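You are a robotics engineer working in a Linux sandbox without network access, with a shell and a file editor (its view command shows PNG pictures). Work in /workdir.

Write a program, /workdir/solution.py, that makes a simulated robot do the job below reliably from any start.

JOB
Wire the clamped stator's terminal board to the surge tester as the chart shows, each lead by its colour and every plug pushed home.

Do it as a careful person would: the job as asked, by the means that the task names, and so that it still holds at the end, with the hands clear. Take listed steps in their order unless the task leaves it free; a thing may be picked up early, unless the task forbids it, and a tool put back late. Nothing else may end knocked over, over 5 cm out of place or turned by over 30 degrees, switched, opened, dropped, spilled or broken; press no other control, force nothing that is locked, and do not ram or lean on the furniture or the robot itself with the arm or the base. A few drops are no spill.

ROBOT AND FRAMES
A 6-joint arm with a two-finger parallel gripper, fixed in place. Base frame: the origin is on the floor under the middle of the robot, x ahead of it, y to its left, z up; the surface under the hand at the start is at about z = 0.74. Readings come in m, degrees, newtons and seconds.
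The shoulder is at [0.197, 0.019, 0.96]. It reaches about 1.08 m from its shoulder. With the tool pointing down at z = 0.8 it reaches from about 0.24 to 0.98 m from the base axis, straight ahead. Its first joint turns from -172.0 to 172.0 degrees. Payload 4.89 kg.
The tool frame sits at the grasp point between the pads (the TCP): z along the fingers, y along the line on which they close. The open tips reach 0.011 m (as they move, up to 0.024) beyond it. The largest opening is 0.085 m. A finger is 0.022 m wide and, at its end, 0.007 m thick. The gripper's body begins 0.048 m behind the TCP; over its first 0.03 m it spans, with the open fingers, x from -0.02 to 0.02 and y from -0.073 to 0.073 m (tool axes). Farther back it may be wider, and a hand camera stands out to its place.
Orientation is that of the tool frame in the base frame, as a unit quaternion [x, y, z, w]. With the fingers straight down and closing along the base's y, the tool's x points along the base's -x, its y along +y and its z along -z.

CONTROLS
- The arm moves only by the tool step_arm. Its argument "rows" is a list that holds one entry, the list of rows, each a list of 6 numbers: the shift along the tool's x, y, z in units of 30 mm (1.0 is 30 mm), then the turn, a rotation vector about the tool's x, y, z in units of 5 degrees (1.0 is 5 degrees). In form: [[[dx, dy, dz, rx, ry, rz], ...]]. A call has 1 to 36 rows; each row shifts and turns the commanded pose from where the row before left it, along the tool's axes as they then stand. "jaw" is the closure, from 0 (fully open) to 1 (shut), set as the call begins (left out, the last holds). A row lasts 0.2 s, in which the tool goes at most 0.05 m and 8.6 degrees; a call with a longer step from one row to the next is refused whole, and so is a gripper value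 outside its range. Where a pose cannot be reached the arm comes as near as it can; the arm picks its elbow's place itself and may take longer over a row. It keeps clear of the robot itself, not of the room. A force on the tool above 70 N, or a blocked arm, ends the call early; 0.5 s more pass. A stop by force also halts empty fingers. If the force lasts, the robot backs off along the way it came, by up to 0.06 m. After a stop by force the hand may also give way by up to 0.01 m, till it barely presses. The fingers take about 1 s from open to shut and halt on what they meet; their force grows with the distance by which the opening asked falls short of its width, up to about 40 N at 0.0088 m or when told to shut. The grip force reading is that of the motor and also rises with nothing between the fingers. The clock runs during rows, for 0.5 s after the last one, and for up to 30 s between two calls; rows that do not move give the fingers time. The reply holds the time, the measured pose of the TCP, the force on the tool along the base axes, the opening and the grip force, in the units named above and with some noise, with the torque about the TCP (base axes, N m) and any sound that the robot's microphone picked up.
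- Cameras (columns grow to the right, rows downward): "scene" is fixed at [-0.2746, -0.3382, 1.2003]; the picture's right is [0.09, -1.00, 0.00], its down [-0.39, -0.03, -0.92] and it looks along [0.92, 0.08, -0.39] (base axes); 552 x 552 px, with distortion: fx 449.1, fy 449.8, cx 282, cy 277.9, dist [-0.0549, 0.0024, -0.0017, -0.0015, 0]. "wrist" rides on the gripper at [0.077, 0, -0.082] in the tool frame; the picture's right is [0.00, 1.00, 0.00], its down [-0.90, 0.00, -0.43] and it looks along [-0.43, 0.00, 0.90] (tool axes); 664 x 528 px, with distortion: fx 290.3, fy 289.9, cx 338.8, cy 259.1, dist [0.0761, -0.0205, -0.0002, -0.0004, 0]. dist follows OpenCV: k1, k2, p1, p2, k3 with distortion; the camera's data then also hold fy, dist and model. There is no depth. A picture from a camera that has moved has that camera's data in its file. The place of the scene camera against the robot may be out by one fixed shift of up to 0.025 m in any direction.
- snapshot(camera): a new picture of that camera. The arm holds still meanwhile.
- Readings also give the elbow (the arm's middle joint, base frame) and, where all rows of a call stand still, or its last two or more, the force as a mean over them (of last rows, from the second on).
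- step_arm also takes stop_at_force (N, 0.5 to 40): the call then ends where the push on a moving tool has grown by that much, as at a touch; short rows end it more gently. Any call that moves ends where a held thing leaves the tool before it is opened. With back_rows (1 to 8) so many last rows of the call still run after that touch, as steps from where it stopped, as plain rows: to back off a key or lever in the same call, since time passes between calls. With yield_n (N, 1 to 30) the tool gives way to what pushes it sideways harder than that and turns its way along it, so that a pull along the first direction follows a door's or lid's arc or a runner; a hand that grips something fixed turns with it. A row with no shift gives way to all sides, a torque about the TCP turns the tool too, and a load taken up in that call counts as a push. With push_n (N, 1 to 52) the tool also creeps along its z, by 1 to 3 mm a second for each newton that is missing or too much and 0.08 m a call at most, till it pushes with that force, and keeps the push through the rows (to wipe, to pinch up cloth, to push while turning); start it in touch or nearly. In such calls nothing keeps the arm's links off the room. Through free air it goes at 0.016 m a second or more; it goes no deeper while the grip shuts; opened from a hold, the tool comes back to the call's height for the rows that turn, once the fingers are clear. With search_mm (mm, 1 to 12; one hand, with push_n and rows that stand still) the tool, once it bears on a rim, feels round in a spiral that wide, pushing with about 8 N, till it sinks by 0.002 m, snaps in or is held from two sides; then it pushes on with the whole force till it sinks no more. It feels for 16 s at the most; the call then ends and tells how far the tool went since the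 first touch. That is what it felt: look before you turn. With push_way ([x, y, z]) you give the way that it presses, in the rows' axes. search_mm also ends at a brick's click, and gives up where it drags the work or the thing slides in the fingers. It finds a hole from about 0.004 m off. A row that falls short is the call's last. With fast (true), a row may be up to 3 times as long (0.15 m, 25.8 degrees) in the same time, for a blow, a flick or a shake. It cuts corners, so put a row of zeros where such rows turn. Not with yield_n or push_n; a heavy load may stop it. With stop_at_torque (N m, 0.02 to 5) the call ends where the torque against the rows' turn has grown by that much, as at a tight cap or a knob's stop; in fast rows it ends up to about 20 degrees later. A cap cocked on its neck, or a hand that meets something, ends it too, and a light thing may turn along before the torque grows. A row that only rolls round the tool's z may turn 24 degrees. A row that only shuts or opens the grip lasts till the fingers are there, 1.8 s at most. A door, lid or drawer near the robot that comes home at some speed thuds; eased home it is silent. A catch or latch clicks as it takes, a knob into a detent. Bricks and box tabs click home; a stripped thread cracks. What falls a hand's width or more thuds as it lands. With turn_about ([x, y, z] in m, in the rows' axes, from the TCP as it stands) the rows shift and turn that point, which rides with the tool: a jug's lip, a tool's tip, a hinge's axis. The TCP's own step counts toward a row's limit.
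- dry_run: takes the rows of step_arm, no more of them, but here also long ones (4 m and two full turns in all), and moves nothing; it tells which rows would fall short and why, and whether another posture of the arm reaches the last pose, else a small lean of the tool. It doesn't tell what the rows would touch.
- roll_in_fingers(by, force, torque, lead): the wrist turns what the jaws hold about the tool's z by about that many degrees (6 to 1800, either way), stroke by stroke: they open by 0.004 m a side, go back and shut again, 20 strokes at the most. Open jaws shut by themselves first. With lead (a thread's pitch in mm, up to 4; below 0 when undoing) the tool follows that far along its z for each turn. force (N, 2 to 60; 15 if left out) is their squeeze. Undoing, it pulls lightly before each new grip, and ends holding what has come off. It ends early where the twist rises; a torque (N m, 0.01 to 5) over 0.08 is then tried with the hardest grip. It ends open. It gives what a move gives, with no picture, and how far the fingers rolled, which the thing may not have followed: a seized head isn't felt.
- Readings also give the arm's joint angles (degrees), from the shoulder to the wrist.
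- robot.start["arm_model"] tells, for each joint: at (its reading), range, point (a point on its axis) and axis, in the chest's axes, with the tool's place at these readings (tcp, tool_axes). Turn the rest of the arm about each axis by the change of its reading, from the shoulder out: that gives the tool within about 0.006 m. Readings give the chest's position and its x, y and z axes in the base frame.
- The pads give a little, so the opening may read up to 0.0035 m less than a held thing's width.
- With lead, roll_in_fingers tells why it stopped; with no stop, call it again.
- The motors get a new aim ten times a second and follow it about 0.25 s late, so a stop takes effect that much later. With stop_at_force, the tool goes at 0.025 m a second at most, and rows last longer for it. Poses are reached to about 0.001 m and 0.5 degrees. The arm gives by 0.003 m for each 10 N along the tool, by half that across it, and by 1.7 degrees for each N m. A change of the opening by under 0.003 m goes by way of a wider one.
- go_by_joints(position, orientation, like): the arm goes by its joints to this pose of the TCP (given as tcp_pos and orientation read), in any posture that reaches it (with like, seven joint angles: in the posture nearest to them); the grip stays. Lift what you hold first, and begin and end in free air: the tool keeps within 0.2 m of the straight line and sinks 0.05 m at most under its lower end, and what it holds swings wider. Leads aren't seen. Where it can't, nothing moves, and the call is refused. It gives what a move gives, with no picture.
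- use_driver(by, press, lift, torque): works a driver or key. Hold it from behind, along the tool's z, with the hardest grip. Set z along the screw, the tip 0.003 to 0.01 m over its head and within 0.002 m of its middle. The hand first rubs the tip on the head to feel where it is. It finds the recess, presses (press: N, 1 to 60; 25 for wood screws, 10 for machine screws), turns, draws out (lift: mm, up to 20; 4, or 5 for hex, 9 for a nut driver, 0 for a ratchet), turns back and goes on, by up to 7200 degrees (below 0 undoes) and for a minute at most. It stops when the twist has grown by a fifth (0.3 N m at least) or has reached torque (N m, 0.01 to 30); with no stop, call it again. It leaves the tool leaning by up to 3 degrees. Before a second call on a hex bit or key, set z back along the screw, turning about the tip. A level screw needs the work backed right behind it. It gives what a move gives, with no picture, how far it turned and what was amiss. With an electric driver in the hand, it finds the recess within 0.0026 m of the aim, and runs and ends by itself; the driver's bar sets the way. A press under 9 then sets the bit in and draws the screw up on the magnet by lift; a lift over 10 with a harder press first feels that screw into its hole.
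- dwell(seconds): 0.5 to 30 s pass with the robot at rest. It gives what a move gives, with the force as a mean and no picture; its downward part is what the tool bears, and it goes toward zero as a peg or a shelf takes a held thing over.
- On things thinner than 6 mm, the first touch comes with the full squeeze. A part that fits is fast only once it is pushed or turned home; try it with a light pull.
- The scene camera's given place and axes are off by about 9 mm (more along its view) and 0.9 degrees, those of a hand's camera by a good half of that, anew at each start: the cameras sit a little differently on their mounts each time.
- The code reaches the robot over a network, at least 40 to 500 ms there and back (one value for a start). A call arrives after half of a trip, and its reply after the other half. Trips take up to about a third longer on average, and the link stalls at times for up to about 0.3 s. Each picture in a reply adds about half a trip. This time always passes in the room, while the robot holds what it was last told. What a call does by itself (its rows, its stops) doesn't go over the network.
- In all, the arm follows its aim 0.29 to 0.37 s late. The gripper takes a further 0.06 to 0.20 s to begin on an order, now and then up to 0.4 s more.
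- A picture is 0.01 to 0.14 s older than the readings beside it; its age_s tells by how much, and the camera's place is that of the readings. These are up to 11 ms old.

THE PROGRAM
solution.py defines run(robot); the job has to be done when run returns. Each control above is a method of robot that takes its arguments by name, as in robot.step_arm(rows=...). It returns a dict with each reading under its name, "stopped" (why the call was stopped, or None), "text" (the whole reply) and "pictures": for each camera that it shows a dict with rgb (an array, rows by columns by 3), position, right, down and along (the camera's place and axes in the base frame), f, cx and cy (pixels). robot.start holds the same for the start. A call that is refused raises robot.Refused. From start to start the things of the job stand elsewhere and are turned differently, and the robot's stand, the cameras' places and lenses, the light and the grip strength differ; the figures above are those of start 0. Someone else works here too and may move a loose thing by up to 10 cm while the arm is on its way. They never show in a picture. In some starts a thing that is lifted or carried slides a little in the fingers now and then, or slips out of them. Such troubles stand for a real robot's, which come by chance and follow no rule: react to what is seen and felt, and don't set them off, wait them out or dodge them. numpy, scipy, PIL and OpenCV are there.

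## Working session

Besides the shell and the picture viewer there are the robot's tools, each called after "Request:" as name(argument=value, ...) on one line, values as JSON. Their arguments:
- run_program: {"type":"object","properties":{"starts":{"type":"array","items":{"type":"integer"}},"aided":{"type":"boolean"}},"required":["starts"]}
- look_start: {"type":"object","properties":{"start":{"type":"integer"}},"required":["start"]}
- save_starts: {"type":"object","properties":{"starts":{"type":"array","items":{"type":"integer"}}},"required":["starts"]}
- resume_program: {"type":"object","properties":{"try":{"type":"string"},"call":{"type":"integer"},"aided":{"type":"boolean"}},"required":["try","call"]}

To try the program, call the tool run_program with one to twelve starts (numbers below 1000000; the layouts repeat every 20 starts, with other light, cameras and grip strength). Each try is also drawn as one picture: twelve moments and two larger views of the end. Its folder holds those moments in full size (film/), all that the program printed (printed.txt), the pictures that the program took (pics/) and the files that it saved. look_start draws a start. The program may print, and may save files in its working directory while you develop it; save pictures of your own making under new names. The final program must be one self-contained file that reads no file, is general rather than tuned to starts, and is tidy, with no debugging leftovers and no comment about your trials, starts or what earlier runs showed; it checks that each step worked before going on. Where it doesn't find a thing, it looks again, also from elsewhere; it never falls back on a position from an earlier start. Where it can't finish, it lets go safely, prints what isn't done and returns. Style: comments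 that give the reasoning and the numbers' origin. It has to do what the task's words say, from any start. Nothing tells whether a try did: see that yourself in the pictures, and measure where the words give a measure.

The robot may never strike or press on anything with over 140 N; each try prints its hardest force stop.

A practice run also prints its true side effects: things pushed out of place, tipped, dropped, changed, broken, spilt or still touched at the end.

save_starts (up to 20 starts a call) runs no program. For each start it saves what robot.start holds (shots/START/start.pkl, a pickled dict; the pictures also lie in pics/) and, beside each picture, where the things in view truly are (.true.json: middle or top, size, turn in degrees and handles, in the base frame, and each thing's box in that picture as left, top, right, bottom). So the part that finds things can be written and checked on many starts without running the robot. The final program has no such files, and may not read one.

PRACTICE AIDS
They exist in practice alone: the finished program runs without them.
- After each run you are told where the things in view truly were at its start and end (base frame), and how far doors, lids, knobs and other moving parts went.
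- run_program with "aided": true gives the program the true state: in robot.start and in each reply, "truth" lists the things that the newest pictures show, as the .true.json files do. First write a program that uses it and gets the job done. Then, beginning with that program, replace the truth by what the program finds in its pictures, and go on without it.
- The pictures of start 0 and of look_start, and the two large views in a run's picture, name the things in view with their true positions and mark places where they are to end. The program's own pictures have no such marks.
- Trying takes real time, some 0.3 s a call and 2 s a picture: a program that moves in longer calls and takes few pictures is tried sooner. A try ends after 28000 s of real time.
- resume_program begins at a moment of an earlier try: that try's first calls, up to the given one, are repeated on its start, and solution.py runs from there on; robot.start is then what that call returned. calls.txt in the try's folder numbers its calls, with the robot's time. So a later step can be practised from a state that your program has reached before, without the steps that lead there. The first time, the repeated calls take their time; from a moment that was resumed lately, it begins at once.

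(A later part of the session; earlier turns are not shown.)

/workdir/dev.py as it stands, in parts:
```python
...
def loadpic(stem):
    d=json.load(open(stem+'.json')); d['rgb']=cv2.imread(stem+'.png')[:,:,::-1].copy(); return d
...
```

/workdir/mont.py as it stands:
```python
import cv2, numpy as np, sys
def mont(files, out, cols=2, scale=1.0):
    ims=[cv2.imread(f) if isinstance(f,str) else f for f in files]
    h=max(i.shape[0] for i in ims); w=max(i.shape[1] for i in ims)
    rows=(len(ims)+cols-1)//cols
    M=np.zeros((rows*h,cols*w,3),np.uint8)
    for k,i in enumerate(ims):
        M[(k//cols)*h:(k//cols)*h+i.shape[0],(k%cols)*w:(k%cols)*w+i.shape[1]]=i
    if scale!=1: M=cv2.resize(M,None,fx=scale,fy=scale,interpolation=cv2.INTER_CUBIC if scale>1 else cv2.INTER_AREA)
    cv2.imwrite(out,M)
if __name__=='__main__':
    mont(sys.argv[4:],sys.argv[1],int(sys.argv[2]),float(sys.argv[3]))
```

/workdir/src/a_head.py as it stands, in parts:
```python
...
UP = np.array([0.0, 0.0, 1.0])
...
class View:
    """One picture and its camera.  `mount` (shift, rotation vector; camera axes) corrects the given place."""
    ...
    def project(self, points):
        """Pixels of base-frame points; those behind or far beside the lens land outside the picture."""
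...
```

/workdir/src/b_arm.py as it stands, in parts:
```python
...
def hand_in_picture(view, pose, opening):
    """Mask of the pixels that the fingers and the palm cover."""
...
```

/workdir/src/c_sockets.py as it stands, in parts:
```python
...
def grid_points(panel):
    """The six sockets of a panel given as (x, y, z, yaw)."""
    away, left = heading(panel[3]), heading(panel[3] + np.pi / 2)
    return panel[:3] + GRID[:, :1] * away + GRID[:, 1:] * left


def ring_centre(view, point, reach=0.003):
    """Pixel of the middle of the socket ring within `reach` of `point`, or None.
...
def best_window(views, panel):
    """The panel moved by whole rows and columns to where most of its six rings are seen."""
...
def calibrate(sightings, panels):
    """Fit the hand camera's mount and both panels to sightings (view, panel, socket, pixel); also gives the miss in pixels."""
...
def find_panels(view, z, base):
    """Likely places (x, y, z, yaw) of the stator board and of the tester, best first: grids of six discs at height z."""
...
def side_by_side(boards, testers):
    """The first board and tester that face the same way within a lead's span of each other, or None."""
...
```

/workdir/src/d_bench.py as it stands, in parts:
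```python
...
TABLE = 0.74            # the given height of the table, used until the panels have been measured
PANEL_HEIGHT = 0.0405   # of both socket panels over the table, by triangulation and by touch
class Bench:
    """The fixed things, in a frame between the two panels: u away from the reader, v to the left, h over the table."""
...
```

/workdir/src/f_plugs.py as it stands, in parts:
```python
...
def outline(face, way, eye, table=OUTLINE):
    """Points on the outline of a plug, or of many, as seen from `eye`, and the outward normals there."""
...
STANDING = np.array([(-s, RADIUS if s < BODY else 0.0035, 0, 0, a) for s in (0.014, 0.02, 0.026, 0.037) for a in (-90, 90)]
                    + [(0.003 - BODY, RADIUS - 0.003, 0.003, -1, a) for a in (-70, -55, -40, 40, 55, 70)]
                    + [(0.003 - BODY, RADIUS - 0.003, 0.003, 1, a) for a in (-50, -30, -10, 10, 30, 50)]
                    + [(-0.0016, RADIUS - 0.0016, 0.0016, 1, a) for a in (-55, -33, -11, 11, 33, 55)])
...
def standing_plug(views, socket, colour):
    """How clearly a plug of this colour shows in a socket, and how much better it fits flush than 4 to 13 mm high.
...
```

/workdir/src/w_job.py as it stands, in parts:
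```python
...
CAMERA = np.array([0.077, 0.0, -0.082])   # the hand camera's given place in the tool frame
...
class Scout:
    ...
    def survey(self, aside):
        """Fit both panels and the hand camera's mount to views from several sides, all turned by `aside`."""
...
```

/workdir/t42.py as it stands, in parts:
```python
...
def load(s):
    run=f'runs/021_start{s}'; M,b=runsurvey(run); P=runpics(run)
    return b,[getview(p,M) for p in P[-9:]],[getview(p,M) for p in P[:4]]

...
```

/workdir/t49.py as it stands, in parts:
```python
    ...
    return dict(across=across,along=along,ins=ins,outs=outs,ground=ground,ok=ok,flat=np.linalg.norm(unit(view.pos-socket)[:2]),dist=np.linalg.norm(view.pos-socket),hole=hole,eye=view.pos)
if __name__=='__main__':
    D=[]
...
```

Request:
run_program(starts=[202,203,204,205,206,207,208,209,213,214,217,218])

```text
start 202: the program ran to its end; ended at 1017 s after 330 calls; force stops 0; side effects: none; picture: runs/024_start202/film.png
truly, at the start (base frame, m): red test lead middle [0.492, 0.569, 0.743]; red plug middle [0.632, 0.577, 0.747], turned -94.0 degrees; red plug middle [0.629, 0.539, 0.747], turned -94.0 degrees; yellow test lead middle [0.515, -0.028, 0.745]; yellow plug middle [0.648, 0.022, 0.747], turned -71.0 degrees; yellow plug middle [0.651, -0.016, 0.747], turned -88.0 degrees; blue test lead middle [0.599, 0.474, 0.743]; blue plug middle [0.734, 0.51, 0.747], turned -83.0 degrees; blue plug middle [0.739, 0.472, 0.747], turned -83.0 degrees; black test lead middle [0.67, -0.182, 0.743]; black plug middle [0.796, -0.12, 0.747], turned -71.0 degrees; black plug middle [0.808, -0.156, 0.747], turned -71.0 degrees; white test lead middle [0.589, 0.621, 0.743]; white plug middle [0.724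, 0.6, 0.747], turned -100.0 degrees; white plug middle [0.718, 0.562, 0.747], turned -100.0 degrees; green test lead middle [0.56, -0.008, 0.744]
truly, at the end (base frame, m): red test lead middle [0.653, 0.322, 0.834]; red plug middle [0.616, 0.181, 0.793], turned 174.0 degrees; red plug middle [0.564, 0.367, 0.793], turned 141.0 degrees; yellow test lead middle [0.583, 0.216, 0.829]; yellow plug middle [0.616, 0.137, 0.793], turned 73.0 degrees; yellow plug middle [0.564, 0.323, 0.793], turned 67.0 degrees; blue test lead middle [0.663, 0.226, 0.835]; blue plug middle [0.616, 0.093, 0.793], turned 175.0 degrees; blue plug middle [0.564, 0.279, 0.793], turned 139.0 degrees; black test lead middle [0.644, 0.201, 0.843]; black plug middle [0.564, 0.181, 0.793], turned 38.0 degrees; black plug middle [0.616, 0.323, 0.793], turned -6.0 degrees; white test lead middle [0.542, 0.248, 0.806]; white plug middle [0.564, 0.137, 0.793], turned -167.0 degrees; white plug middle [0.616, 0.279, 0.793], turned 172.0 degrees; green test lead middle [0.583, 0.209, 0.845]

start 203: the program ran to its end; ended at 1029 s after 330 calls; force stops 0; side effects: none; picture: runs/024_start203/film.png
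truly, at the start (base frame, m): red test lead middle [0.782, 0.053, 0.743]; red plug middle [0.895, -0.032, 0.747], turned -129.0 degrees; red plug middle [0.869, -0.054, 0.747], turned -137.0 degrees; yellow test lead middle [0.445, -0.423, 0.743]; blue test lead middle [0.811, -0.057, 0.743]; blue plug middle [0.92, -0.145, 0.747], turned -135.0 degrees; blue plug middle [0.892, -0.171, 0.747], turned -137.0 degrees; black test lead middle [0.256, -0.549, 0.743]; black plug middle [0.384, -0.608, 0.747], turned -122.0 degrees; black plug middle [0.363, -0.64, 0.747], turned -122.0 degrees; white test lead middle [0.942, 0.161, 0.743]; white plug middle [1.011, 0.039, 0.747], turned -158.0 degrees; white plug middle [0.975, 0.025, 0.747], turned -158.0 degrees; green test lead middle [0.299, -0.383, 0.743]; green plug middle [0.412, -0.466, 0.747], turned -134.0 degrees; green plug middle [0.385, -0.493, 0.747], turned -134.0 degrees
truly, at the end (base frame, m): red test lead middle [0.721, -0.192, 0.829]; red plug middle [0.599, -0.272, 0.793], turned -164.0 degrees; red plug middle [0.693, -0.104, 0.793], turned 100.0 degrees; yellow test lead middle [0.566, -0.197, 0.804]; yellow plug middle [0.663, -0.135, 0.793], turned 113.0 degrees; yellow plug middle [0.568, -0.303, 0.793], turned 38.0 degrees; blue test lead middle [0.651, -0.255, 0.821]; blue plug middle [0.537, -0.334, 0.793], turned 129.0 degrees; blue plug middle [0.631, -0.166, 0.793], turned 95.0 degrees; black test lead middle [0.639, -0.286, 0.848]; black plug middle [0.562, -0.236, 0.793], turned 1.0 degrees; black plug middle [0.699, -0.172, 0.794], turned -113.0 degrees; white test lead middle [0.59, -0.174, 0.793]; white plug middle [0.531, -0.267, 0.793], turned 134.0 degrees; white plug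 middle [0.668, -0.203, 0.793], turned 117.0 degrees; green test lead middle [0.59, -0.185, 0.811]

start 204: the program ran to its end; ended at 1068 s after 326 calls; force stops 0; side effects: none; picture: runs/024_start204/film.png
truly, at the start (base frame, m): red test lead middle [0.85, -0.003, 0.743]; red plug middle [0.986, -0.032, 0.747], turned -115.0 degrees; red plug middle [0.976, -0.068, 0.747], turned -109.0 degrees; yellow test lead middle [0.449, -0.299, 0.743]; yellow plug middle [0.519, -0.421, 0.747], turned -142.0 degrees; blue test lead middle [0.825, 0.033, 0.745]; blue plug middle [0.905, -0.082, 0.747], turned -150.0 degrees; blue plug middle [0.871, -0.1, 0.747], turned -152.0 degrees; black test lead middle [0.33, -0.392, 0.743]; black plug middle [0.408, -0.509, 0.747], turned -154.0 degrees; black plug middle [0.373, -0.526, 0.747], turned -154.0 degrees; white test lead middle [0.889, 0.174, 0.743]; white plug middle [1.014, 0.11, 0.747], turned -125.0 degrees; white plug middle [0.992, 0.079, 0.747], turned -125.0 degrees; green test lead middle [0.459, -0.445, 0.743]
truly, at the end (base frame, m): red test lead middle [0.757, -0.159, 0.829]; red plug middle [0.634, -0.237, 0.793], turned -164.0 degrees; red plug middle [0.729, -0.069, 0.793], turned 106.0 degrees; yellow test lead middle [0.606, -0.163, 0.803]; yellow plug middle [0.698, -0.1, 0.793], turned 134.0 degrees; yellow plug middle [0.603, -0.268, 0.793], turned 25.0 degrees; blue test lead middle [0.695, -0.236, 0.833]; blue plug middle [0.572, -0.299, 0.793], turned 141.0 degrees; blue plug middle [0.666, -0.131, 0.793], turned 100.0 degrees; black test lead middle [0.671, -0.249, 0.847]; black plug middle [0.734, -0.137, 0.793], turned 114.0 degrees; black plug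 middle [0.597, -0.2, 0.793], turned -8.0 degrees; white test lead middle [0.624, -0.138, 0.794]; white plug middle [0.566, -0.231, 0.793], turned 134.0 degrees; white plug middle [0.704, -0.168, 0.793], turned 115.0 degrees; green test lead middle [0.633, -0.155, 0.824]
Trying again: the plug slipped out of the fingers

start 205: the program ran to its end; ended at 1370 s after 391 calls; force stops 0; side effects: none; picture: runs/024_start205/film.png
truly, at the start (base frame, m): red test lead middle [0.901, -0.1, 0.743]; red plug middle [1.029, -0.157, 0.747], turned -122.0 degrees; red plug middle [1.009, -0.189, 0.747], turned -122.0 degrees; yellow test lead middle [0.476, -0.365, 0.743]; yellow plug middle [0.568, -0.471, 0.747], turned -147.0 degrees; yellow plug middle [0.536, -0.492, 0.747], turned -147.0 degrees; blue test lead middle [0.75, -0.032, 0.743]; blue plug middle [0.877, -0.089, 0.748], turned -122.0 degrees; blue plug middle [0.858, -0.122, 0.747], turned -122.0 degrees; black test lead middle [0.205, -0.562, 0.743]; black plug middle [0.345, -0.573, 0.747], turned -103.0 degrees; black plug middle [0.337, -0.611, 0.747], turned -102.0 degrees; white test lead middle [0.914, 0.053, 0.743]; white plug middle [1.013, -0.046, 0.747], turned -143.0 degrees; white plug middle [0.983, -0.069, 0.747], turned -143.0 degrees; green test lead middle [0.33, -0.417, 0.743]
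truly, at the end (base frame, m): red test lead middle [0.756, -0.23, 0.829]; red plug middle [0.634, -0.308, 0.793], turned -142.0 degrees; red plug middle [0.729, -0.139, 0.793], turned 86.0 degrees; yellow test lead middle [0.688, -0.311, 0.841]; yellow plug middle [0.698, -0.17, 0.793], turned 91.0 degrees; yellow plug middle [0.603, -0.339, 0.793], turned 26.0 degrees; blue test lead middle [0.575, -0.245, 0.797]; blue plug middle [0.572, -0.37, 0.793], turned 131.0 degrees; blue plug middle [0.667, -0.202, 0.793], turned 105.0 degrees; black test lead middle [0.67, -0.321, 0.856]; black plug middle [0.598, -0.271, 0.793], turned -15.0 degrees; black plug middle [0.734, -0.207, 0.794], turned -63.0 degrees; white test lead middle [0.625, -0.206, 0.799]; white plug middle [0.566, -0.302, 0.793], turned 130.0 degrees; white plug middle [0.704, -0.238, 0.794], turned 116.0 degrees; green test lead middle [0.63, -0.22, 0.82]
Trying again: the plug has slid in the fingers
Trying again: the fingers closed to 0.0 mm, not on what they were meant for alone
Trying again: the fingers closed to 0.2 mm, not on what they were meant for alone

start 206: the program ran to its end; ended at 1229 s after 361 calls; force stops 0; side effects: none; picture: runs/024_start206/film.png
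truly, at the start (base frame, m): red test lead middle [0.806, 0.098, 0.743]; red plug middle [0.847, -0.036, 0.747], turned -171.0 degrees; red plug middle [0.809, -0.042, 0.747], turned -171.0 degrees; yellow test lead middle [0.275, -0.368, 0.743]; yellow plug middle [0.405, -0.418, 0.747], turned -119.0 degrees; yellow plug middle [0.387, -0.452, 0.747], turned -119.0 degrees; blue test lead middle [0.657, -0.039, 0.743]; blue plug middle [0.782, -0.102, 0.747], turned -125.0 degrees; blue plug middle [0.76, -0.134, 0.747], turned -125.0 degrees; black test lead middle [0.241, -0.593, 0.743]; black plug middle [0.369, -0.652, 0.747], turned -123.0 degrees; black plug middle [0.348, -0.684, 0.747], turned -123.0 degrees; white test lead middle [0.932, 0.029, 0.743]; white plug middle [0.976, -0.104, 0.747], turned -170.0 degrees; white plug middle [0.938, -0.111, 0.747], turned -170.0 degrees; green test lead middle [0.365, -0.565, 0.743]
truly, at the end (base frame, m): red test lead middle [0.686, -0.228, 0.83]; red plug middle [0.564, -0.308, 0.793], turned -164.0 degrees; red plug middle [0.658, -0.139, 0.793], turned 94.0 degrees; yellow test lead middle [0.535, -0.23, 0.808]; yellow plug middle [0.533, -0.339, 0.793], turned 60.0 degrees; yellow plug middle [0.627, -0.17, 0.793], turned -27.0 degrees; blue test lead middle [0.509, -0.258, 0.801]; blue plug middle [0.596, -0.202, 0.793], turned 97.0 degrees; blue plug middle [0.501, -0.37, 0.793], turned -5.0 degrees; black test lead middle [0.598, -0.319, 0.849]; black plug middle [0.527, -0.271, 0.793], turned -6.0 degrees; black plug middle [0.664, -0.207, 0.794], turned -125.0 degrees; white test lead middle [0.546, -0.206, 0.806]; white plug middle [0.496, -0.302, 0.793], turned 127.0 degrees; white plug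 middle [0.633, -0.238, 0.793], turned 115.0 degrees; green test lead middle [0.594, -0.266, 0.81]
Trying again: the plug has slid in the fingers

start 207: the program ran to its end; ended at 1070 s after 315 calls; force stops 0; side effects: none; picture: runs/024_start207/film.png
truly, at the start (base frame, m): red test lead middle [0.767, 0.118, 0.743]; red plug middle [0.893, 0.057, 0.747], turned -123.0 degrees; red plug middle [0.872, 0.026, 0.747], turned -123.0 degrees; yellow test lead middle [0.37, -0.302, 0.743]; yellow plug middle [0.505, -0.34, 0.747], turned -113.0 degrees; yellow plug middle [0.489, -0.375, 0.747], turned -113.0 degrees; blue test lead middle [0.782, 0.005, 0.743]; blue plug middle [0.894, -0.08, 0.747], turned -135.0 degrees; blue plug middle [0.867, -0.107, 0.747], turned -135.0 degrees; black test lead middle [0.262, -0.416, 0.743]; black plug middle [0.384, -0.486, 0.747], turned -128.0 degrees; black plug middle [0.36, -0.517, 0.747], turned -128.0 degrees; white test lead middle [0.99, 0.118, 0.743]; white plug middle [1.081, 0.011, 0.747], turned -148.0 degrees; white plug middle [1.049, -0.01, 0.747], turned -148.0 degrees; green test lead middle [0.344, -0.376, 0.743]
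truly, at the end (base frame, m): red test lead middle [0.722, -0.123, 0.823]; red plug middle [0.599, -0.201, 0.793], turned 128.0 degrees; red plug middle [0.693, -0.033, 0.793], turned 96.0 degrees; yellow test lead middle [0.657, -0.211, 0.836]; yellow plug middle [0.568, -0.233, 0.793], turned 40.0 degrees; yellow plug middle [0.662, -0.064, 0.793], turned 1.0 degrees; blue test lead middle [0.547, -0.13, 0.792]; blue plug middle [0.631, -0.095, 0.793], turned 97.0 degrees; blue plug middle [0.537, -0.264, 0.793], turned 57.0 degrees; black test lead middle [0.636, -0.214, 0.851]; black plug middle [0.562, -0.165, 0.793], turned -9.0 degrees; black plug middle [0.699, -0.102, 0.794], turned -118.0 degrees; white test lead middle [0.59, -0.098, 0.797]; white plug middle [0.531, -0.196, 0.793], turned 139.0 degrees; white plug middle [0.668, -0.132, 0.793], turned 116.0 degrees; green test lead middle [0.598, -0.117, 0.823]

start 208: the program ran to its end; ended at 2756 s after 745 calls; force stops 0; side effects: none; picture: runs/024_start208/film.png
truly, at the start (base frame, m): red test lead middle [0.851, -0.001, 0.743]; red plug middle [0.988, -0.03, 0.747], turned -110.0 degrees; red plug middle [0.975, -0.066, 0.747], turned -110.0 degrees; yellow test lead middle [0.41, -0.301, 0.743]; yellow plug middle [0.529, -0.375, 0.747], turned -130.0 degrees; yellow plug middle [0.505, -0.405, 0.747], turned -130.0 degrees; blue test lead middle [0.771, -0.016, 0.744]; blue plug middle [0.893, -0.069, 0.747], turned -108.0 degrees; blue plug middle [0.881, -0.106, 0.747], turned -108.0 degrees; black test lead middle [0.414, -0.426, 0.743]; black plug middle [0.522, -0.516, 0.747], turned -138.0 degrees; black plug middle [0.494, -0.542, 0.747], turned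 -138.0 degrees; white test lead middle [0.909, 0.179, 0.743]; white plug middle [1.01, 0.081, 0.747], turned -142.0 degrees; white plug middle [0.98, 0.058, 0.747], turned -142.0 degrees; green test lead middle [0.293, -0.294, 0.743]
truly, at the end (base frame, m): red test lead middle [0.72, -0.124, 0.837]; red plug middle [0.599, -0.201, 0.793], turned -154.0 degrees; red plug middle [0.694, -0.033, 0.793], turned 98.0 degrees; yellow test lead middle [0.578, -0.127, 0.806]; yellow plug middle [0.568, -0.233, 0.794], turned 28.0 degrees; yellow plug middle [0.662, -0.064, 0.793], turned 61.0 degrees; blue test lead middle [0.632, -0.072, 0.78]; blue plug middle [0.64, -0.113, 0.808], turned 1.0 degrees; blue plug middle [0.671, 0.026, 0.751], turned 98.0 degrees; black test lead middle [0.643, -0.213, 0.847]; black plug middle [0.562, -0.165, 0.793], turned -3.0 degrees; black plug middle [0.699, -0.101, 0.793], turned -112.0 degrees; white test lead middle [0.576, -0.101, 0.796]; white plug middle [0.531, -0.196, 0.793], turned 127.0 degrees; white plug middle [0.668, -0.132, 0.794], turned 95.0 degrees; green test lead middle [0.593, -0.111, 0.824]
Trying again: the fingers closed to 7.1 mm, not on what they were meant for alone
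Trying again: the plug slipped out of the fingers
Trying again: the plug slipped out of the fingers
Trying again: the plug slipped out of the fingers
Trying again: the plug is not where it was seen
Trying again: the hand was stopped on its way: stopped in row 20: the force on the tool changed by as much as was asked; the commanded pose now lies on the row's line, as far along as the tool got
Trying again: the hand was stopped on its way: stopped in row 15: the force on the tool changed by as much as was asked; the commanded pose now lies on the row's line, as far along as the tool got
Trying again: the fingers closed to 0.0 mm, not on what they were meant for alone
Trying again: the fingers closed to 0.0 mm, not on what they were meant for alone
Trying again: the plug is not where it was seen
Trying again: the plug is not where it was seen
Trying again: there is no room for the hand at the plug
Trying again: the fingers closed to 0.1 mm, not on what they were meant for alone
Trying again: there is no room for the hand at the plug
Trying again: there is no room for the hand at the plug
Trying again: the plug is not where it was seen
Trying again: the plug is not where it was seen
Trying again: there is no room for the hand at the plug
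Trying again: the fingers closed to 0.0 mm, not on what they were meant for alone
Trying again: the blue plug lies where the hand cannot get at it
Trying again: the plug is not where it was seen
Trying again: the plug is not where it was seen
Trying again: the plug slipped out of the fingers
Not done: socket 6 of the terminal board lacks its blue plug
Not done: socket 3 of the tester lacks its blue plug

start 209: the program ran to its end; ended at 1343 s after 420 calls; force stops 0; side effects: none; picture: runs/024_start209/film.png
truly, at the start (base frame, m): red test lead middle [0.684, 0.123, 0.743]; red plug middle [0.734, -0.008, 0.747], turned -167.0 degrees; red plug middle [0.697, -0.016, 0.747], turned -167.0 degrees; yellow test lead middle [0.225, -0.298, 0.743]; yellow plug middle [0.333, -0.387, 0.747], turned -137.0 degrees; yellow plug middle [0.305, -0.413, 0.747], turned -137.0 degrees; blue test lead middle [0.624, -0.029, 0.743]; blue plug middle [0.723, -0.128, 0.747], turned -143.0 degrees; blue plug middle [0.692, -0.151, 0.747], turned -143.0 degrees; black test lead middle [0.072, -0.533, 0.743]; black plug middle [0.212, -0.551, 0.747], turned -105.0 degrees; black plug middle [0.202, -0.588, 0.747], turned -105.0 degrees; white test lead middle [0.825, 0.178, 0.743]; white plug middle [0.873, 0.046, 0.747], turned -168.0 degrees; white plug middle [0.836, 0.038, 0.747], turned -168.0 degrees; green test lead middle [0.122, -0.363, 0.743]
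truly, at the end (base frame, m): red test lead middle [0.58, -0.193, 0.831]; red plug middle [0.457, -0.272, 0.793], turned -164.0 degrees; red plug middle [0.552, -0.104, 0.793], turned 95.0 degrees; yellow test lead middle [0.438, -0.198, 0.803]; yellow plug middle [0.521, -0.135, 0.793], turned 158.0 degrees; yellow plug middle [0.426, -0.303, 0.793], turned 51.0 degrees; blue test lead middle [0.398, -0.223, 0.796]; blue plug middle [0.49, -0.166, 0.793], turned 99.0 degrees; blue plug middle [0.395, -0.334, 0.793], turned -8.0 degrees; black test lead middle [0.494, -0.285, 0.848]; black plug middle [0.421, -0.235, 0.793], turned -7.0 degrees; black plug middle [0.558, -0.172, 0.794], turned -119.0 degrees; white test lead middle [0.442, -0.167, 0.792]; white plug middle [0.39, -0.266, 0.793], turned 127.0 degrees; white plug middle [0.527, -0.203, 0.793], turned 125.0 degrees; green test lead middle [0.456, -0.187, 0.825]
Trying again: the fingers closed to 0.0 mm, not on what they were meant for alone
Trying again: the fingers closed to 0.2 mm, not on what they were meant for alone
Trying again: the fingers closed to 0.1 mm, not on what they were meant for alone

start 213: the program ran to its end; ended at 1126 s after 347 calls; force stops 0; side effects: none; picture: runs/024_start213/film.png
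truly, at the start (base frame, m): red test lead middle [0.404, 0.484, 0.743]; red plug middle [0.539, 0.522, 0.747], turned -82.0 degrees; red plug middle [0.544, 0.484, 0.747], turned -82.0 degrees; yellow test lead middle [0.357, -0.011, 0.743]; yellow plug middle [0.495, -0.033, 0.747], turned -107.0 degrees; yellow plug middle [0.484, -0.07, 0.747], turned -107.0 degrees; blue test lead middle [0.467, 0.384, 0.743]; blue plug middle [0.598, 0.424, 0.747], turned -75.0 degrees; blue plug middle [0.608, 0.387, 0.747], turned -75.0 degrees; black test lead middle [0.323, -0.286, 0.743]; black plug middle [0.456, -0.242, 0.747], turned -80.0 degrees; black plug middle [0.463, -0.279, 0.747], turned -80.0 degrees; white test lead middle [0.446, 0.574, 0.743]; white plug middle [0.585, 0.595, 0.747], turned -89.0 degrees; white plug middle [0.585, 0.557, 0.747], turned -89.0 degrees; green test lead middle [0.453, -0.09, 0.743]
truly, at the end (base frame, m): red test lead middle [0.495, 0.273, 0.828]; red plug middle [0.466, 0.131, 0.793], turned -98.0 degrees; red plug middle [0.414, 0.317, 0.793], turned 148.0 degrees; yellow test lead middle [0.472, 0.238, 0.821]; yellow plug middle [0.466, 0.087, 0.793], turned 107.0 degrees; yellow plug middle [0.414, 0.273, 0.793], turned 144.0 degrees; blue test lead middle [0.389, 0.126, 0.801]; blue plug middle [0.414, 0.229, 0.793], turned 146.0 degrees; blue plug middle [0.466, 0.043, 0.793], turned -6.0 degrees; black test lead middle [0.38, 0.211, 0.841]; black plug middle [0.466, 0.273, 0.793], turned 180.0 degrees; black plug middle [0.414, 0.131, 0.793], turned 41.0 degrees; white test lead middle [0.383, 0.195, 0.798]; white plug middle [0.414, 0.087, 0.793], turned -179.0 degrees; white plug middle [0.466, 0.229, 0.793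], turned 163.0 degrees; green test lead middle [0.413, 0.195, 0.831]

start 214: the program ran to its end; ended at 1907 s after 529 calls; force stops 0; side effects: none; picture: runs/024_start214/film.png
truly, at the start (base frame, m): red test lead middle [0.351, 0.711, 0.746]; red plug middle [0.491, 0.734, 0.747], turned -86.0 degrees; red plug middle [0.487, 0.692, 0.748], turned -88.0 degrees; yellow test lead middle [0.334, 0.176, 0.743]; yellow plug middle [0.469, 0.139, 0.747], turned -97.0 degrees; blue test lead middle [0.377, 0.66, 0.745]; blue plug middle [0.515, 0.644, 0.747], turned -101.0 degrees; blue plug middle [0.507, 0.611, 0.747], turned -103.0 degrees; black test lead middle [0.353, 0.024, 0.744]; black plug middle [0.48, -0.035, 0.748], turned -124.0 degrees; black plug middle [0.459, -0.068, 0.748], turned -123.0 degrees; white test lead middle [0.407, 0.752, 0.744]; white plug middle [0.507, 0.85, 0.747], turned -55.0 degrees; white plug middle [0.531, 0.821, 0.747], turned -53.0 degrees; green test lead middle [0.391, -0.021, 0.744]; green plug middle [0.496, 0.071, 0.747], turned -58.0 degrees
truly, at the end (base frame, m): red test lead middle [0.389, 0.407, 0.804]; red plug middle [0.414, 0.517, 0.793], turned 140.0 degrees; red plug middle [0.466, 0.331, 0.793], turned 37.0 degrees; yellow test lead middle [0.415, 0.329, 0.815]; yellow plug middle [0.414, 0.473, 0.793], turned 143.0 degrees; yellow plug middle [0.466, 0.287, 0.793], turned 76.0 degrees; blue test lead middle [0.387, 0.337, 0.796]; blue plug middle [0.466, 0.243, 0.793], turned -29.0 degrees; blue plug middle [0.414, 0.429, 0.793], turned 180.0 degrees; black test lead middle [0.51, 0.352, 0.844]; black plug middle [0.414, 0.331, 0.793], turned 52.0 degrees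; black plug middle [0.466, 0.473, 0.793], turned 46.0 degrees; white test lead middle [0.381, 0.389, 0.799]; white plug middle [0.466, 0.429, 0.793], turned -12.0 degrees; white plug middle [0.414, 0.287, 0.793], turned 16.0 degrees; green test lead middle [0.446, 0.372, 0.837]
Trying again: no loose blue plug was seen
Trying again: the plug has slid in the fingers

start 217: the program ran to its end; ended at 1190 s after 373 calls; force stops 0; side effects: none; picture: runs/024_start217/film.png
truly, at the start (base frame, m): red test lead middle [0.658, -0.42, 0.743]; red plug middle [0.68, -0.558, 0.747], turned -178.0 degrees; red plug middle [0.642, -0.559, 0.747], turned -178.0 degrees; yellow test lead middle [0.146, -0.359, 0.743]; yellow plug middle [0.099, -0.493, 0.747], turned 144.0 degrees; yellow plug middle [0.067, -0.471, 0.747], turned 144.0 degrees; blue test lead middle [0.609, -0.316, 0.743]; blue plug middle [0.604, -0.456, 0.747], turned 170.0 degrees; blue plug middle [0.566, -0.45, 0.747], turned 170.0 degrees; black test lead middle [-0.069, -0.452, 0.743]; black plug middle [-0.067, -0.592, 0.747], turned 173.0 degrees; black plug middle [-0.105, -0.588, 0.747], turned 173.0 degrees; white test lead middle [0.768, -0.45, 0.743]; white plug middle [0.788, -0.589, 0.747], turned -179.0 degrees; white plug middle [0.75, -0.589, 0.747], turned -179.0 degrees; green test lead middle [0.038, -0.465, 0.743]
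truly, at the end (base frame, m): red test lead middle [0.421, -0.497, 0.829]; red plug middle [0.281, -0.466, 0.793], turned -178.0 degrees; red plug middle [0.467, -0.414, 0.793], turned 50.0 degrees; yellow test lead middle [0.316, -0.39, 0.81]; yellow plug middle [0.423, -0.414, 0.793], turned 97.0 degrees; yellow plug middle [0.237, -0.466, 0.793], turned -18.0 degrees; blue test lead middle [0.281, -0.38, 0.801]; blue plug middle [0.193, -0.466, 0.793], turned 36.0 degrees; blue plug middle [0.379, -0.414, 0.793], turned 52.0 degrees; black test lead middle [0.315, -0.519, 0.839]; black plug middle [0.281, -0.414, 0.793], turned -2.0 degrees; black plug middle [0.423, -0.466, 0.793], turned -70.0 degrees; white test lead middle [0.34, -0.383, 0.794]; white plug middle [0.237, -0.414, 0.793], turned 67.0 degrees; white plug middle [0.379, -0.466, 0.793], turned 68.0 degrees; green test lead middle [0.339, -0.41, 0.828]

start 218: the program ran to its end; ended at 1140 s after 326 calls; force stops 0; side effects: none; picture: runs/024_start218/film.png
truly, at the start (base frame, m): red test lead middle [0.721, 0.154, 0.744]; red plug middle [0.768, 0.021, 0.747], turned -165.0 degrees; red plug middle [0.712, 0.013, 0.748], turned -178.0 degrees; yellow test lead middle [0.344, -0.256, 0.754]; yellow plug middle [0.418, -0.369, 0.747], turned 36.0 degrees; yellow plug middle [0.387, -0.389, 0.747], turned 19.0 degrees; blue test lead middle [0.697, 0.058, 0.743]; blue plug middle [0.772, -0.061, 0.747], turned -157.0 degrees; blue plug middle [0.737, -0.076, 0.747], turned -157.0 degrees; black test lead middle [0.184, -0.436, 0.743]; black plug middle [0.276, -0.542, 0.747], turned -147.0 degrees; black plug middle [0.244, -0.563, 0.747], turned -147.0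 degrees; white test lead middle [0.777, 0.179, 0.744]; white plug middle [0.887, 0.097, 0.747], turned -136.0 degrees; white plug middle [0.866, 0.068, 0.747], turned -138.0 degrees; green test lead middle [0.235, -0.29, 0.743]
truly, at the end (base frame, m): red test lead middle [0.515, -0.11, 0.799]; red plug middle [0.493, -0.237, 0.793], turned 131.0 degrees; red plug middle [0.587, -0.069, 0.793], turned 105.0 degrees; yellow test lead middle [0.468, -0.205, 0.831]; yellow plug middle [0.556, -0.1, 0.793], turned 172.0 degrees; yellow plug middle [0.462, -0.268, 0.793], turned -127.0 degrees; blue test lead middle [0.554, -0.237, 0.83]; blue plug middle [0.431, -0.299, 0.793], turned 128.0 degrees; blue plug middle [0.525, -0.131, 0.793], turned 94.0 degrees; black test lead middle [0.531, -0.251, 0.844]; black plug middle [0.456, -0.2, 0.793], turned -5.0 degrees; black plug middle [0.593, -0.136, 0.793], turned -66.0 degrees; white test lead middle [0.482, -0.136, 0.802]; white plug middle [0.425, -0.231, 0.793], turned -165.0 degrees; white plug middle [0.562, -0.168, 0.793], turned -84.0 degrees; green test lead middle [0.483, -0.144, 0.822]
Trying again: the plug has slid in the fingers
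```

```bash
cd /workdir; cp solution.py final_024.py; ls runs/024_start208 runs/024_start208/pics | head -30; ls runs/024_start208/pics | wc -l; head -30 runs/024_start208/calls.txt
```

```text
runs/024_start208:
calls.txt
film
film.png
pics
printed.txt
solution.py

runs/024_start208/pics:
000_scene.json
000_scene.png
000_wrist.json
000_wrist.png
006_wrist.json
006_wrist.png
008_wrist.json
008_wrist.png
011_wrist.json
011_wrist.png
013_wrist.json
013_wrist.png
016_wrist.json
016_wrist.png
018_wrist.json
018_wrist.png
021_wrist.json
021_wrist.png
024_wrist.json
024_wrist.png
027_wrist.json
350
1 6.8 s step_arm
2 11.8 s go_by_joints
3 13.7 s step_arm
4 13.9 s snapshot
5 17.8 s step_arm
6 18.1 s snapshot
7 21.2 s step_arm
8 21.4 s snapshot
9 24.5 s step_arm
10 24.7 s snapshot
11 29.1 s step_arm
12 29.4 s snapshot
13 33.0 s step_arm
14 33.2 s snapshot
15 43.6 s step_arm
16 43.9 s snapshot
17 50.1 s step_arm
18 50.3 s snapshot
19 58.1 s step_arm
20 58.4 s snapshot
21 67.1 s step_arm
22 72.1 s go_by_joints
23 77.6 s step_arm
24 82.4 s step_arm
25 82.7 s snapshot
26 85.8 s step_arm
27 87.9 s step_arm
28 89.3 s step_arm
29 98.9 s step_arm
30 100.8 s step_arm
```

View /workdir/runs/024_start208/film.png

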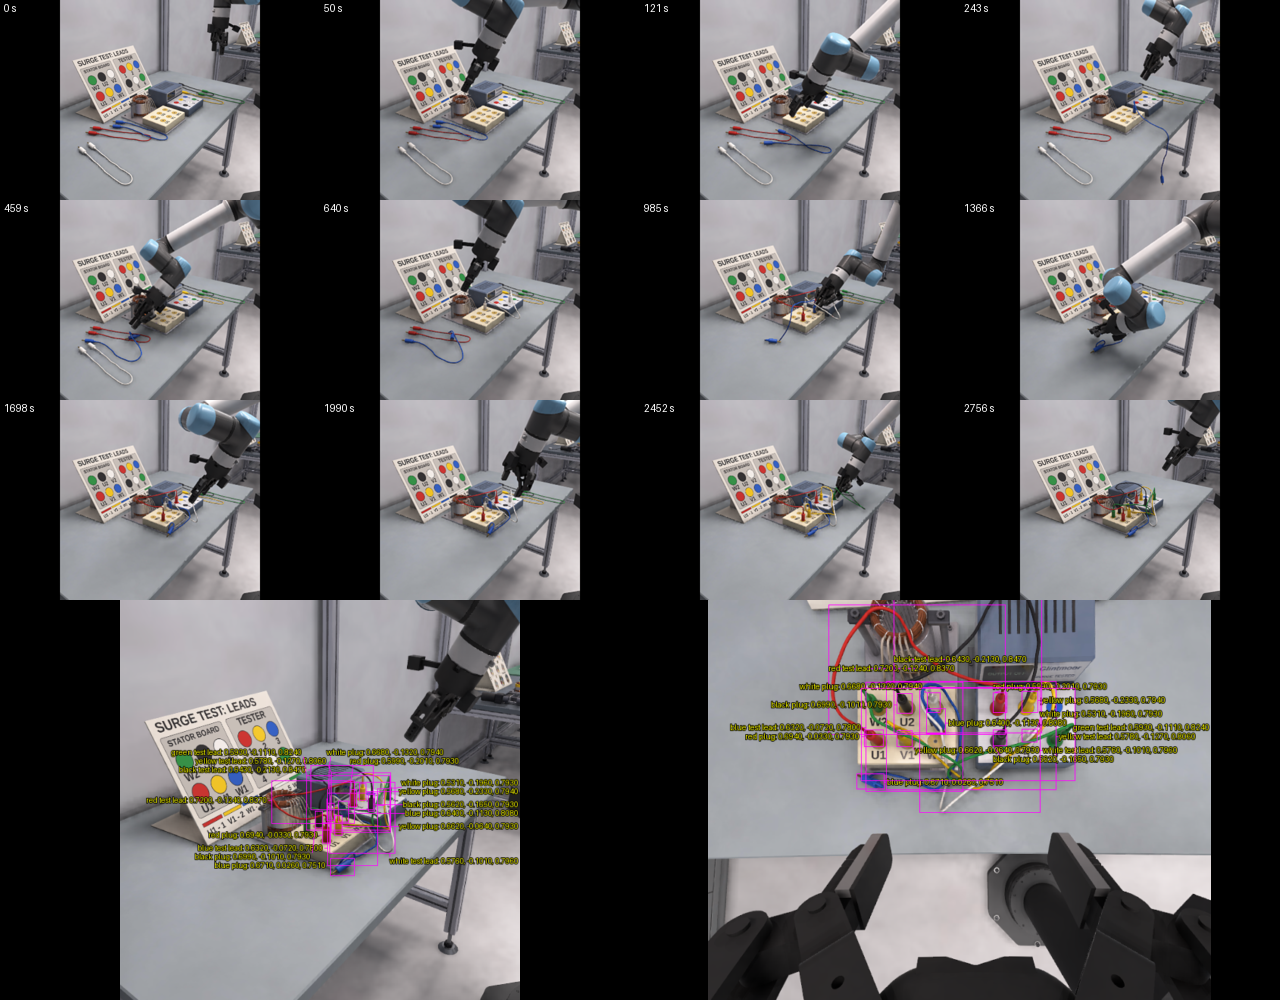

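```bash
cd /workdir && cat > bare.py <<'EOF'
# tools for runs of the stripped program (no log)
from dev import *
import pickle
def stems(run): return [f[:-4] for f in sorted(glob.glob(run+'/pics/*_wrist.png')) if '/000_' not in f]
def toolpose(v):
    cam=np.array([[0,1,0],[-0.9,0,-0.43],[-0.43,0,0.9]],float).T; cam=Rot.from_matrix(cam).as_matrix()
    R=v.given_axes@cam.T
    return v.given_pos-R@CAMERA,R
def bview(stem,M=np.zeros(6),w=0.085):
    v=View(loadpic(stem),M); v.tool=toolpose(v); v.hand=hand_in_picture(v,v.tool,w); return v
def bsurvey(run):
    c=run+'/survey.pkl'
    if os.path.exists(c): M,p=pickle.load(open(c,'rb')); return M,Bench(p)
    S=stems(run); base=np.array([0.197,0.019,0.96])
    for i,s in enumerate(S[:8]):
        v=bview(s); p=side_by_side(*find_panels(v,TABLE+PANEL_HEIGHT,base))
        if p: break
    views=[bview(s) for s in S[i:i+4]]
    panels=[best_window(views,x) for x in p]
    for reach in (0.006,0.003,0.002):
        sg=[(view,p,i,ring_centre(view,pt,reach)) for view in views for p in (0,1) for i,pt in enumerate(grid_points(panels[p]))]
        sg=[s for s in sg if s[3] is not None]; M,panels,miss=calibrate(sg,panels)
    pickle.dump((M,panels),open(c,'wb')); return M,Bench(panels)
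def crop(v,pt,k=2.5,r=36,draw=True):
    c=np.clip(v.project(pt+0.02*UP).astype(int),0,[663,527])
    im=cv2.resize(cv2.copyMakeBorder(v.rgb,r,r,r,r,0)[c[1]:c[1]+2*r,c[0]:c[0]+2*r],None,fx=k,fy=k,interpolation=cv2.INTER_CUBIC).copy()
    if draw:
        for q in v.project(outline(pt,-UP,v.pos,STANDING)[0]): cv2.circle(im,tuple(((q-c+r+0.5)*k-0.5).round().astype(int)),1,(255,0,255),-1)
    return im[:,:,::-1].copy()
WANT=['green','black','white','red','yellow','blue','red','yellow','blue','black','white','green']
if __name__=='__main__':
    ims=[]
    for run in sorted(glob.glob(f'runs/{sys.argv[1]}_start*')):
        M,b=bsurvey(run); V=[bview(s,M) for s in stems(run)[-6:]]
        R=np.array([standing_plug(V,b.sockets[k],WANT[k]) for k in range(12)])
        print(run[-3:],'shows',R[:,0].round(2),'\n    flush',R[:,1].round(2))
        for k,vs in ((0,V[:3]),(11,V[3:])):
            sc=[standing_plug([v],b.sockets[k],'green')[0] for v in vs]
            for j in np.argsort(sc)[::-1][:2]:
                im=crop(vs[j],b.sockets[k],2.2,34); cv2.putText(im,f'{run[-3:]}:{k}',(2,12),0,0.45,(255,0,255),1); ims.append(im)
    mont(ims,'v/a.png',8,1)
EOF
python3 bare.py 024
```

```text
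202 shows [0.62 0.57 0.47 0.64 0.67 0.66 0.69 0.69 0.73 0.71 0.29 0.56] 
    flush [0.32 0.28 0.28 0.3  0.26 0.36 0.46 0.53 0.51 0.23 0.1  0.53]
203 shows [0.69 0.64 0.46 0.78 0.73 0.4  0.72 0.59 0.63 0.72 0.18 0.61] 
    flush [0.31 0.16 0.25 0.37 0.17 0.12 0.48 0.38 0.41 0.28 0.05 0.38]
204 shows [0.68 0.67 0.52 0.79 0.73 0.59 0.67 0.71 0.68 0.41 0.39 0.62] 
    flush [0.42 0.31 0.24 0.34 0.26 0.31 0.41 0.44 0.39 0.2  0.19 0.36]
205 shows [0.68 0.68 0.39 0.82 0.75 0.68 0.67 0.62 0.57 0.71 0.26 0.59] 
    flush [0.47 0.26 0.16 0.4  0.32 0.34 0.41 0.39 0.33 0.3  0.02 0.31]
206 shows [0.69 0.7  0.5  0.77 0.6  0.5  0.57 0.57 0.56 0.62 0.33 0.56] 
    flush [0.4  0.29 0.33 0.32 0.23 0.21 0.41 0.21 0.35 0.24 0.17 0.32]
207 shows [0.65 0.64 0.41 0.74 0.76 0.63 0.76 0.73 0.78 0.45 0.32 0.59] 
    flush [0.42 0.14 0.1  0.49 0.39 0.22 0.59 0.52 0.38 0.27 0.16 0.4 ]
208 shows [0.49 0.74 0.51 0.74 0.49 0.   0.73 0.69 0.   0.7  0.39 0.64] 
    flush [ 0.25  0.25  0.15  0.36  0.22 -0.    0.41  0.4   0.04  0.33  0.14  0.32]
209 shows [0.67 0.73 0.55 0.83 0.73 0.43 0.69 0.67 0.65 0.8  0.37 0.66] 
    flush [0.33 0.15 0.34 0.46 0.31 0.17 0.48 0.49 0.39 0.28 0.12 0.42]
213 shows [0.59 0.72 0.58 0.8  0.62 0.55 0.76 0.71 0.71 0.63 0.36 0.64] 
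    flush [0.26 0.32 0.27 0.51 0.37 0.38 0.63 0.49 0.41 0.27 0.09 0.24]
214 shows [0.66 0.73 0.56 0.73 0.82 0.32 0.76 0.69 0.42 0.73 0.26 0.73] 
    flush [0.43 0.36 0.24 0.38 0.33 0.2  0.41 0.27 0.33 0.44 0.06 0.48]
217 shows [0.55 0.69 0.49 0.8  0.71 0.35 0.65 0.56 0.52 0.44 0.23 0.57] 
    flush [0.16 0.18 0.2  0.47 0.18 0.06 0.5  0.41 0.35 0.16 0.03 0.49]
218 shows [0.66 0.71 0.44 0.75 0.45 0.3  0.62 0.59 0.66 0.39 0.28 0.55] 
    flush [0.39 0.36 0.19 0.37 0.18 0.12 0.45 0.32 0.42 0.23 0.05 0.28]
```

View /workdir/v/a.png

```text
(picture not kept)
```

```bash
cd /workdir; cat > seq.py <<'EOF'
from bare import *
run='runs/'+sys.argv[1]; a,b_=int(sys.argv[2]),int(sys.argv[3]); cols=int(sys.argv[4]); sc=float(sys.argv[5])
T={int(l.split()[0]):l.split()[1] for l in open(run+'/calls.txt')}
ims=[]
for s in stems(run):
    n=int(os.path.basename(s).split('_')[0])
    if a<=n<=b_:
        im=cv2.imread(s+'.png'); cv2.putText(im,f'{n} t{T.get(n)}',(5,40),0,1.4,(255,0,255),3); ims.append(im)
print(len(ims)); mont(ims,'v/a.png',cols,sc)
EOF
python3 seq.py 024_start208 18 125 5 0.5
```

```text
23
```

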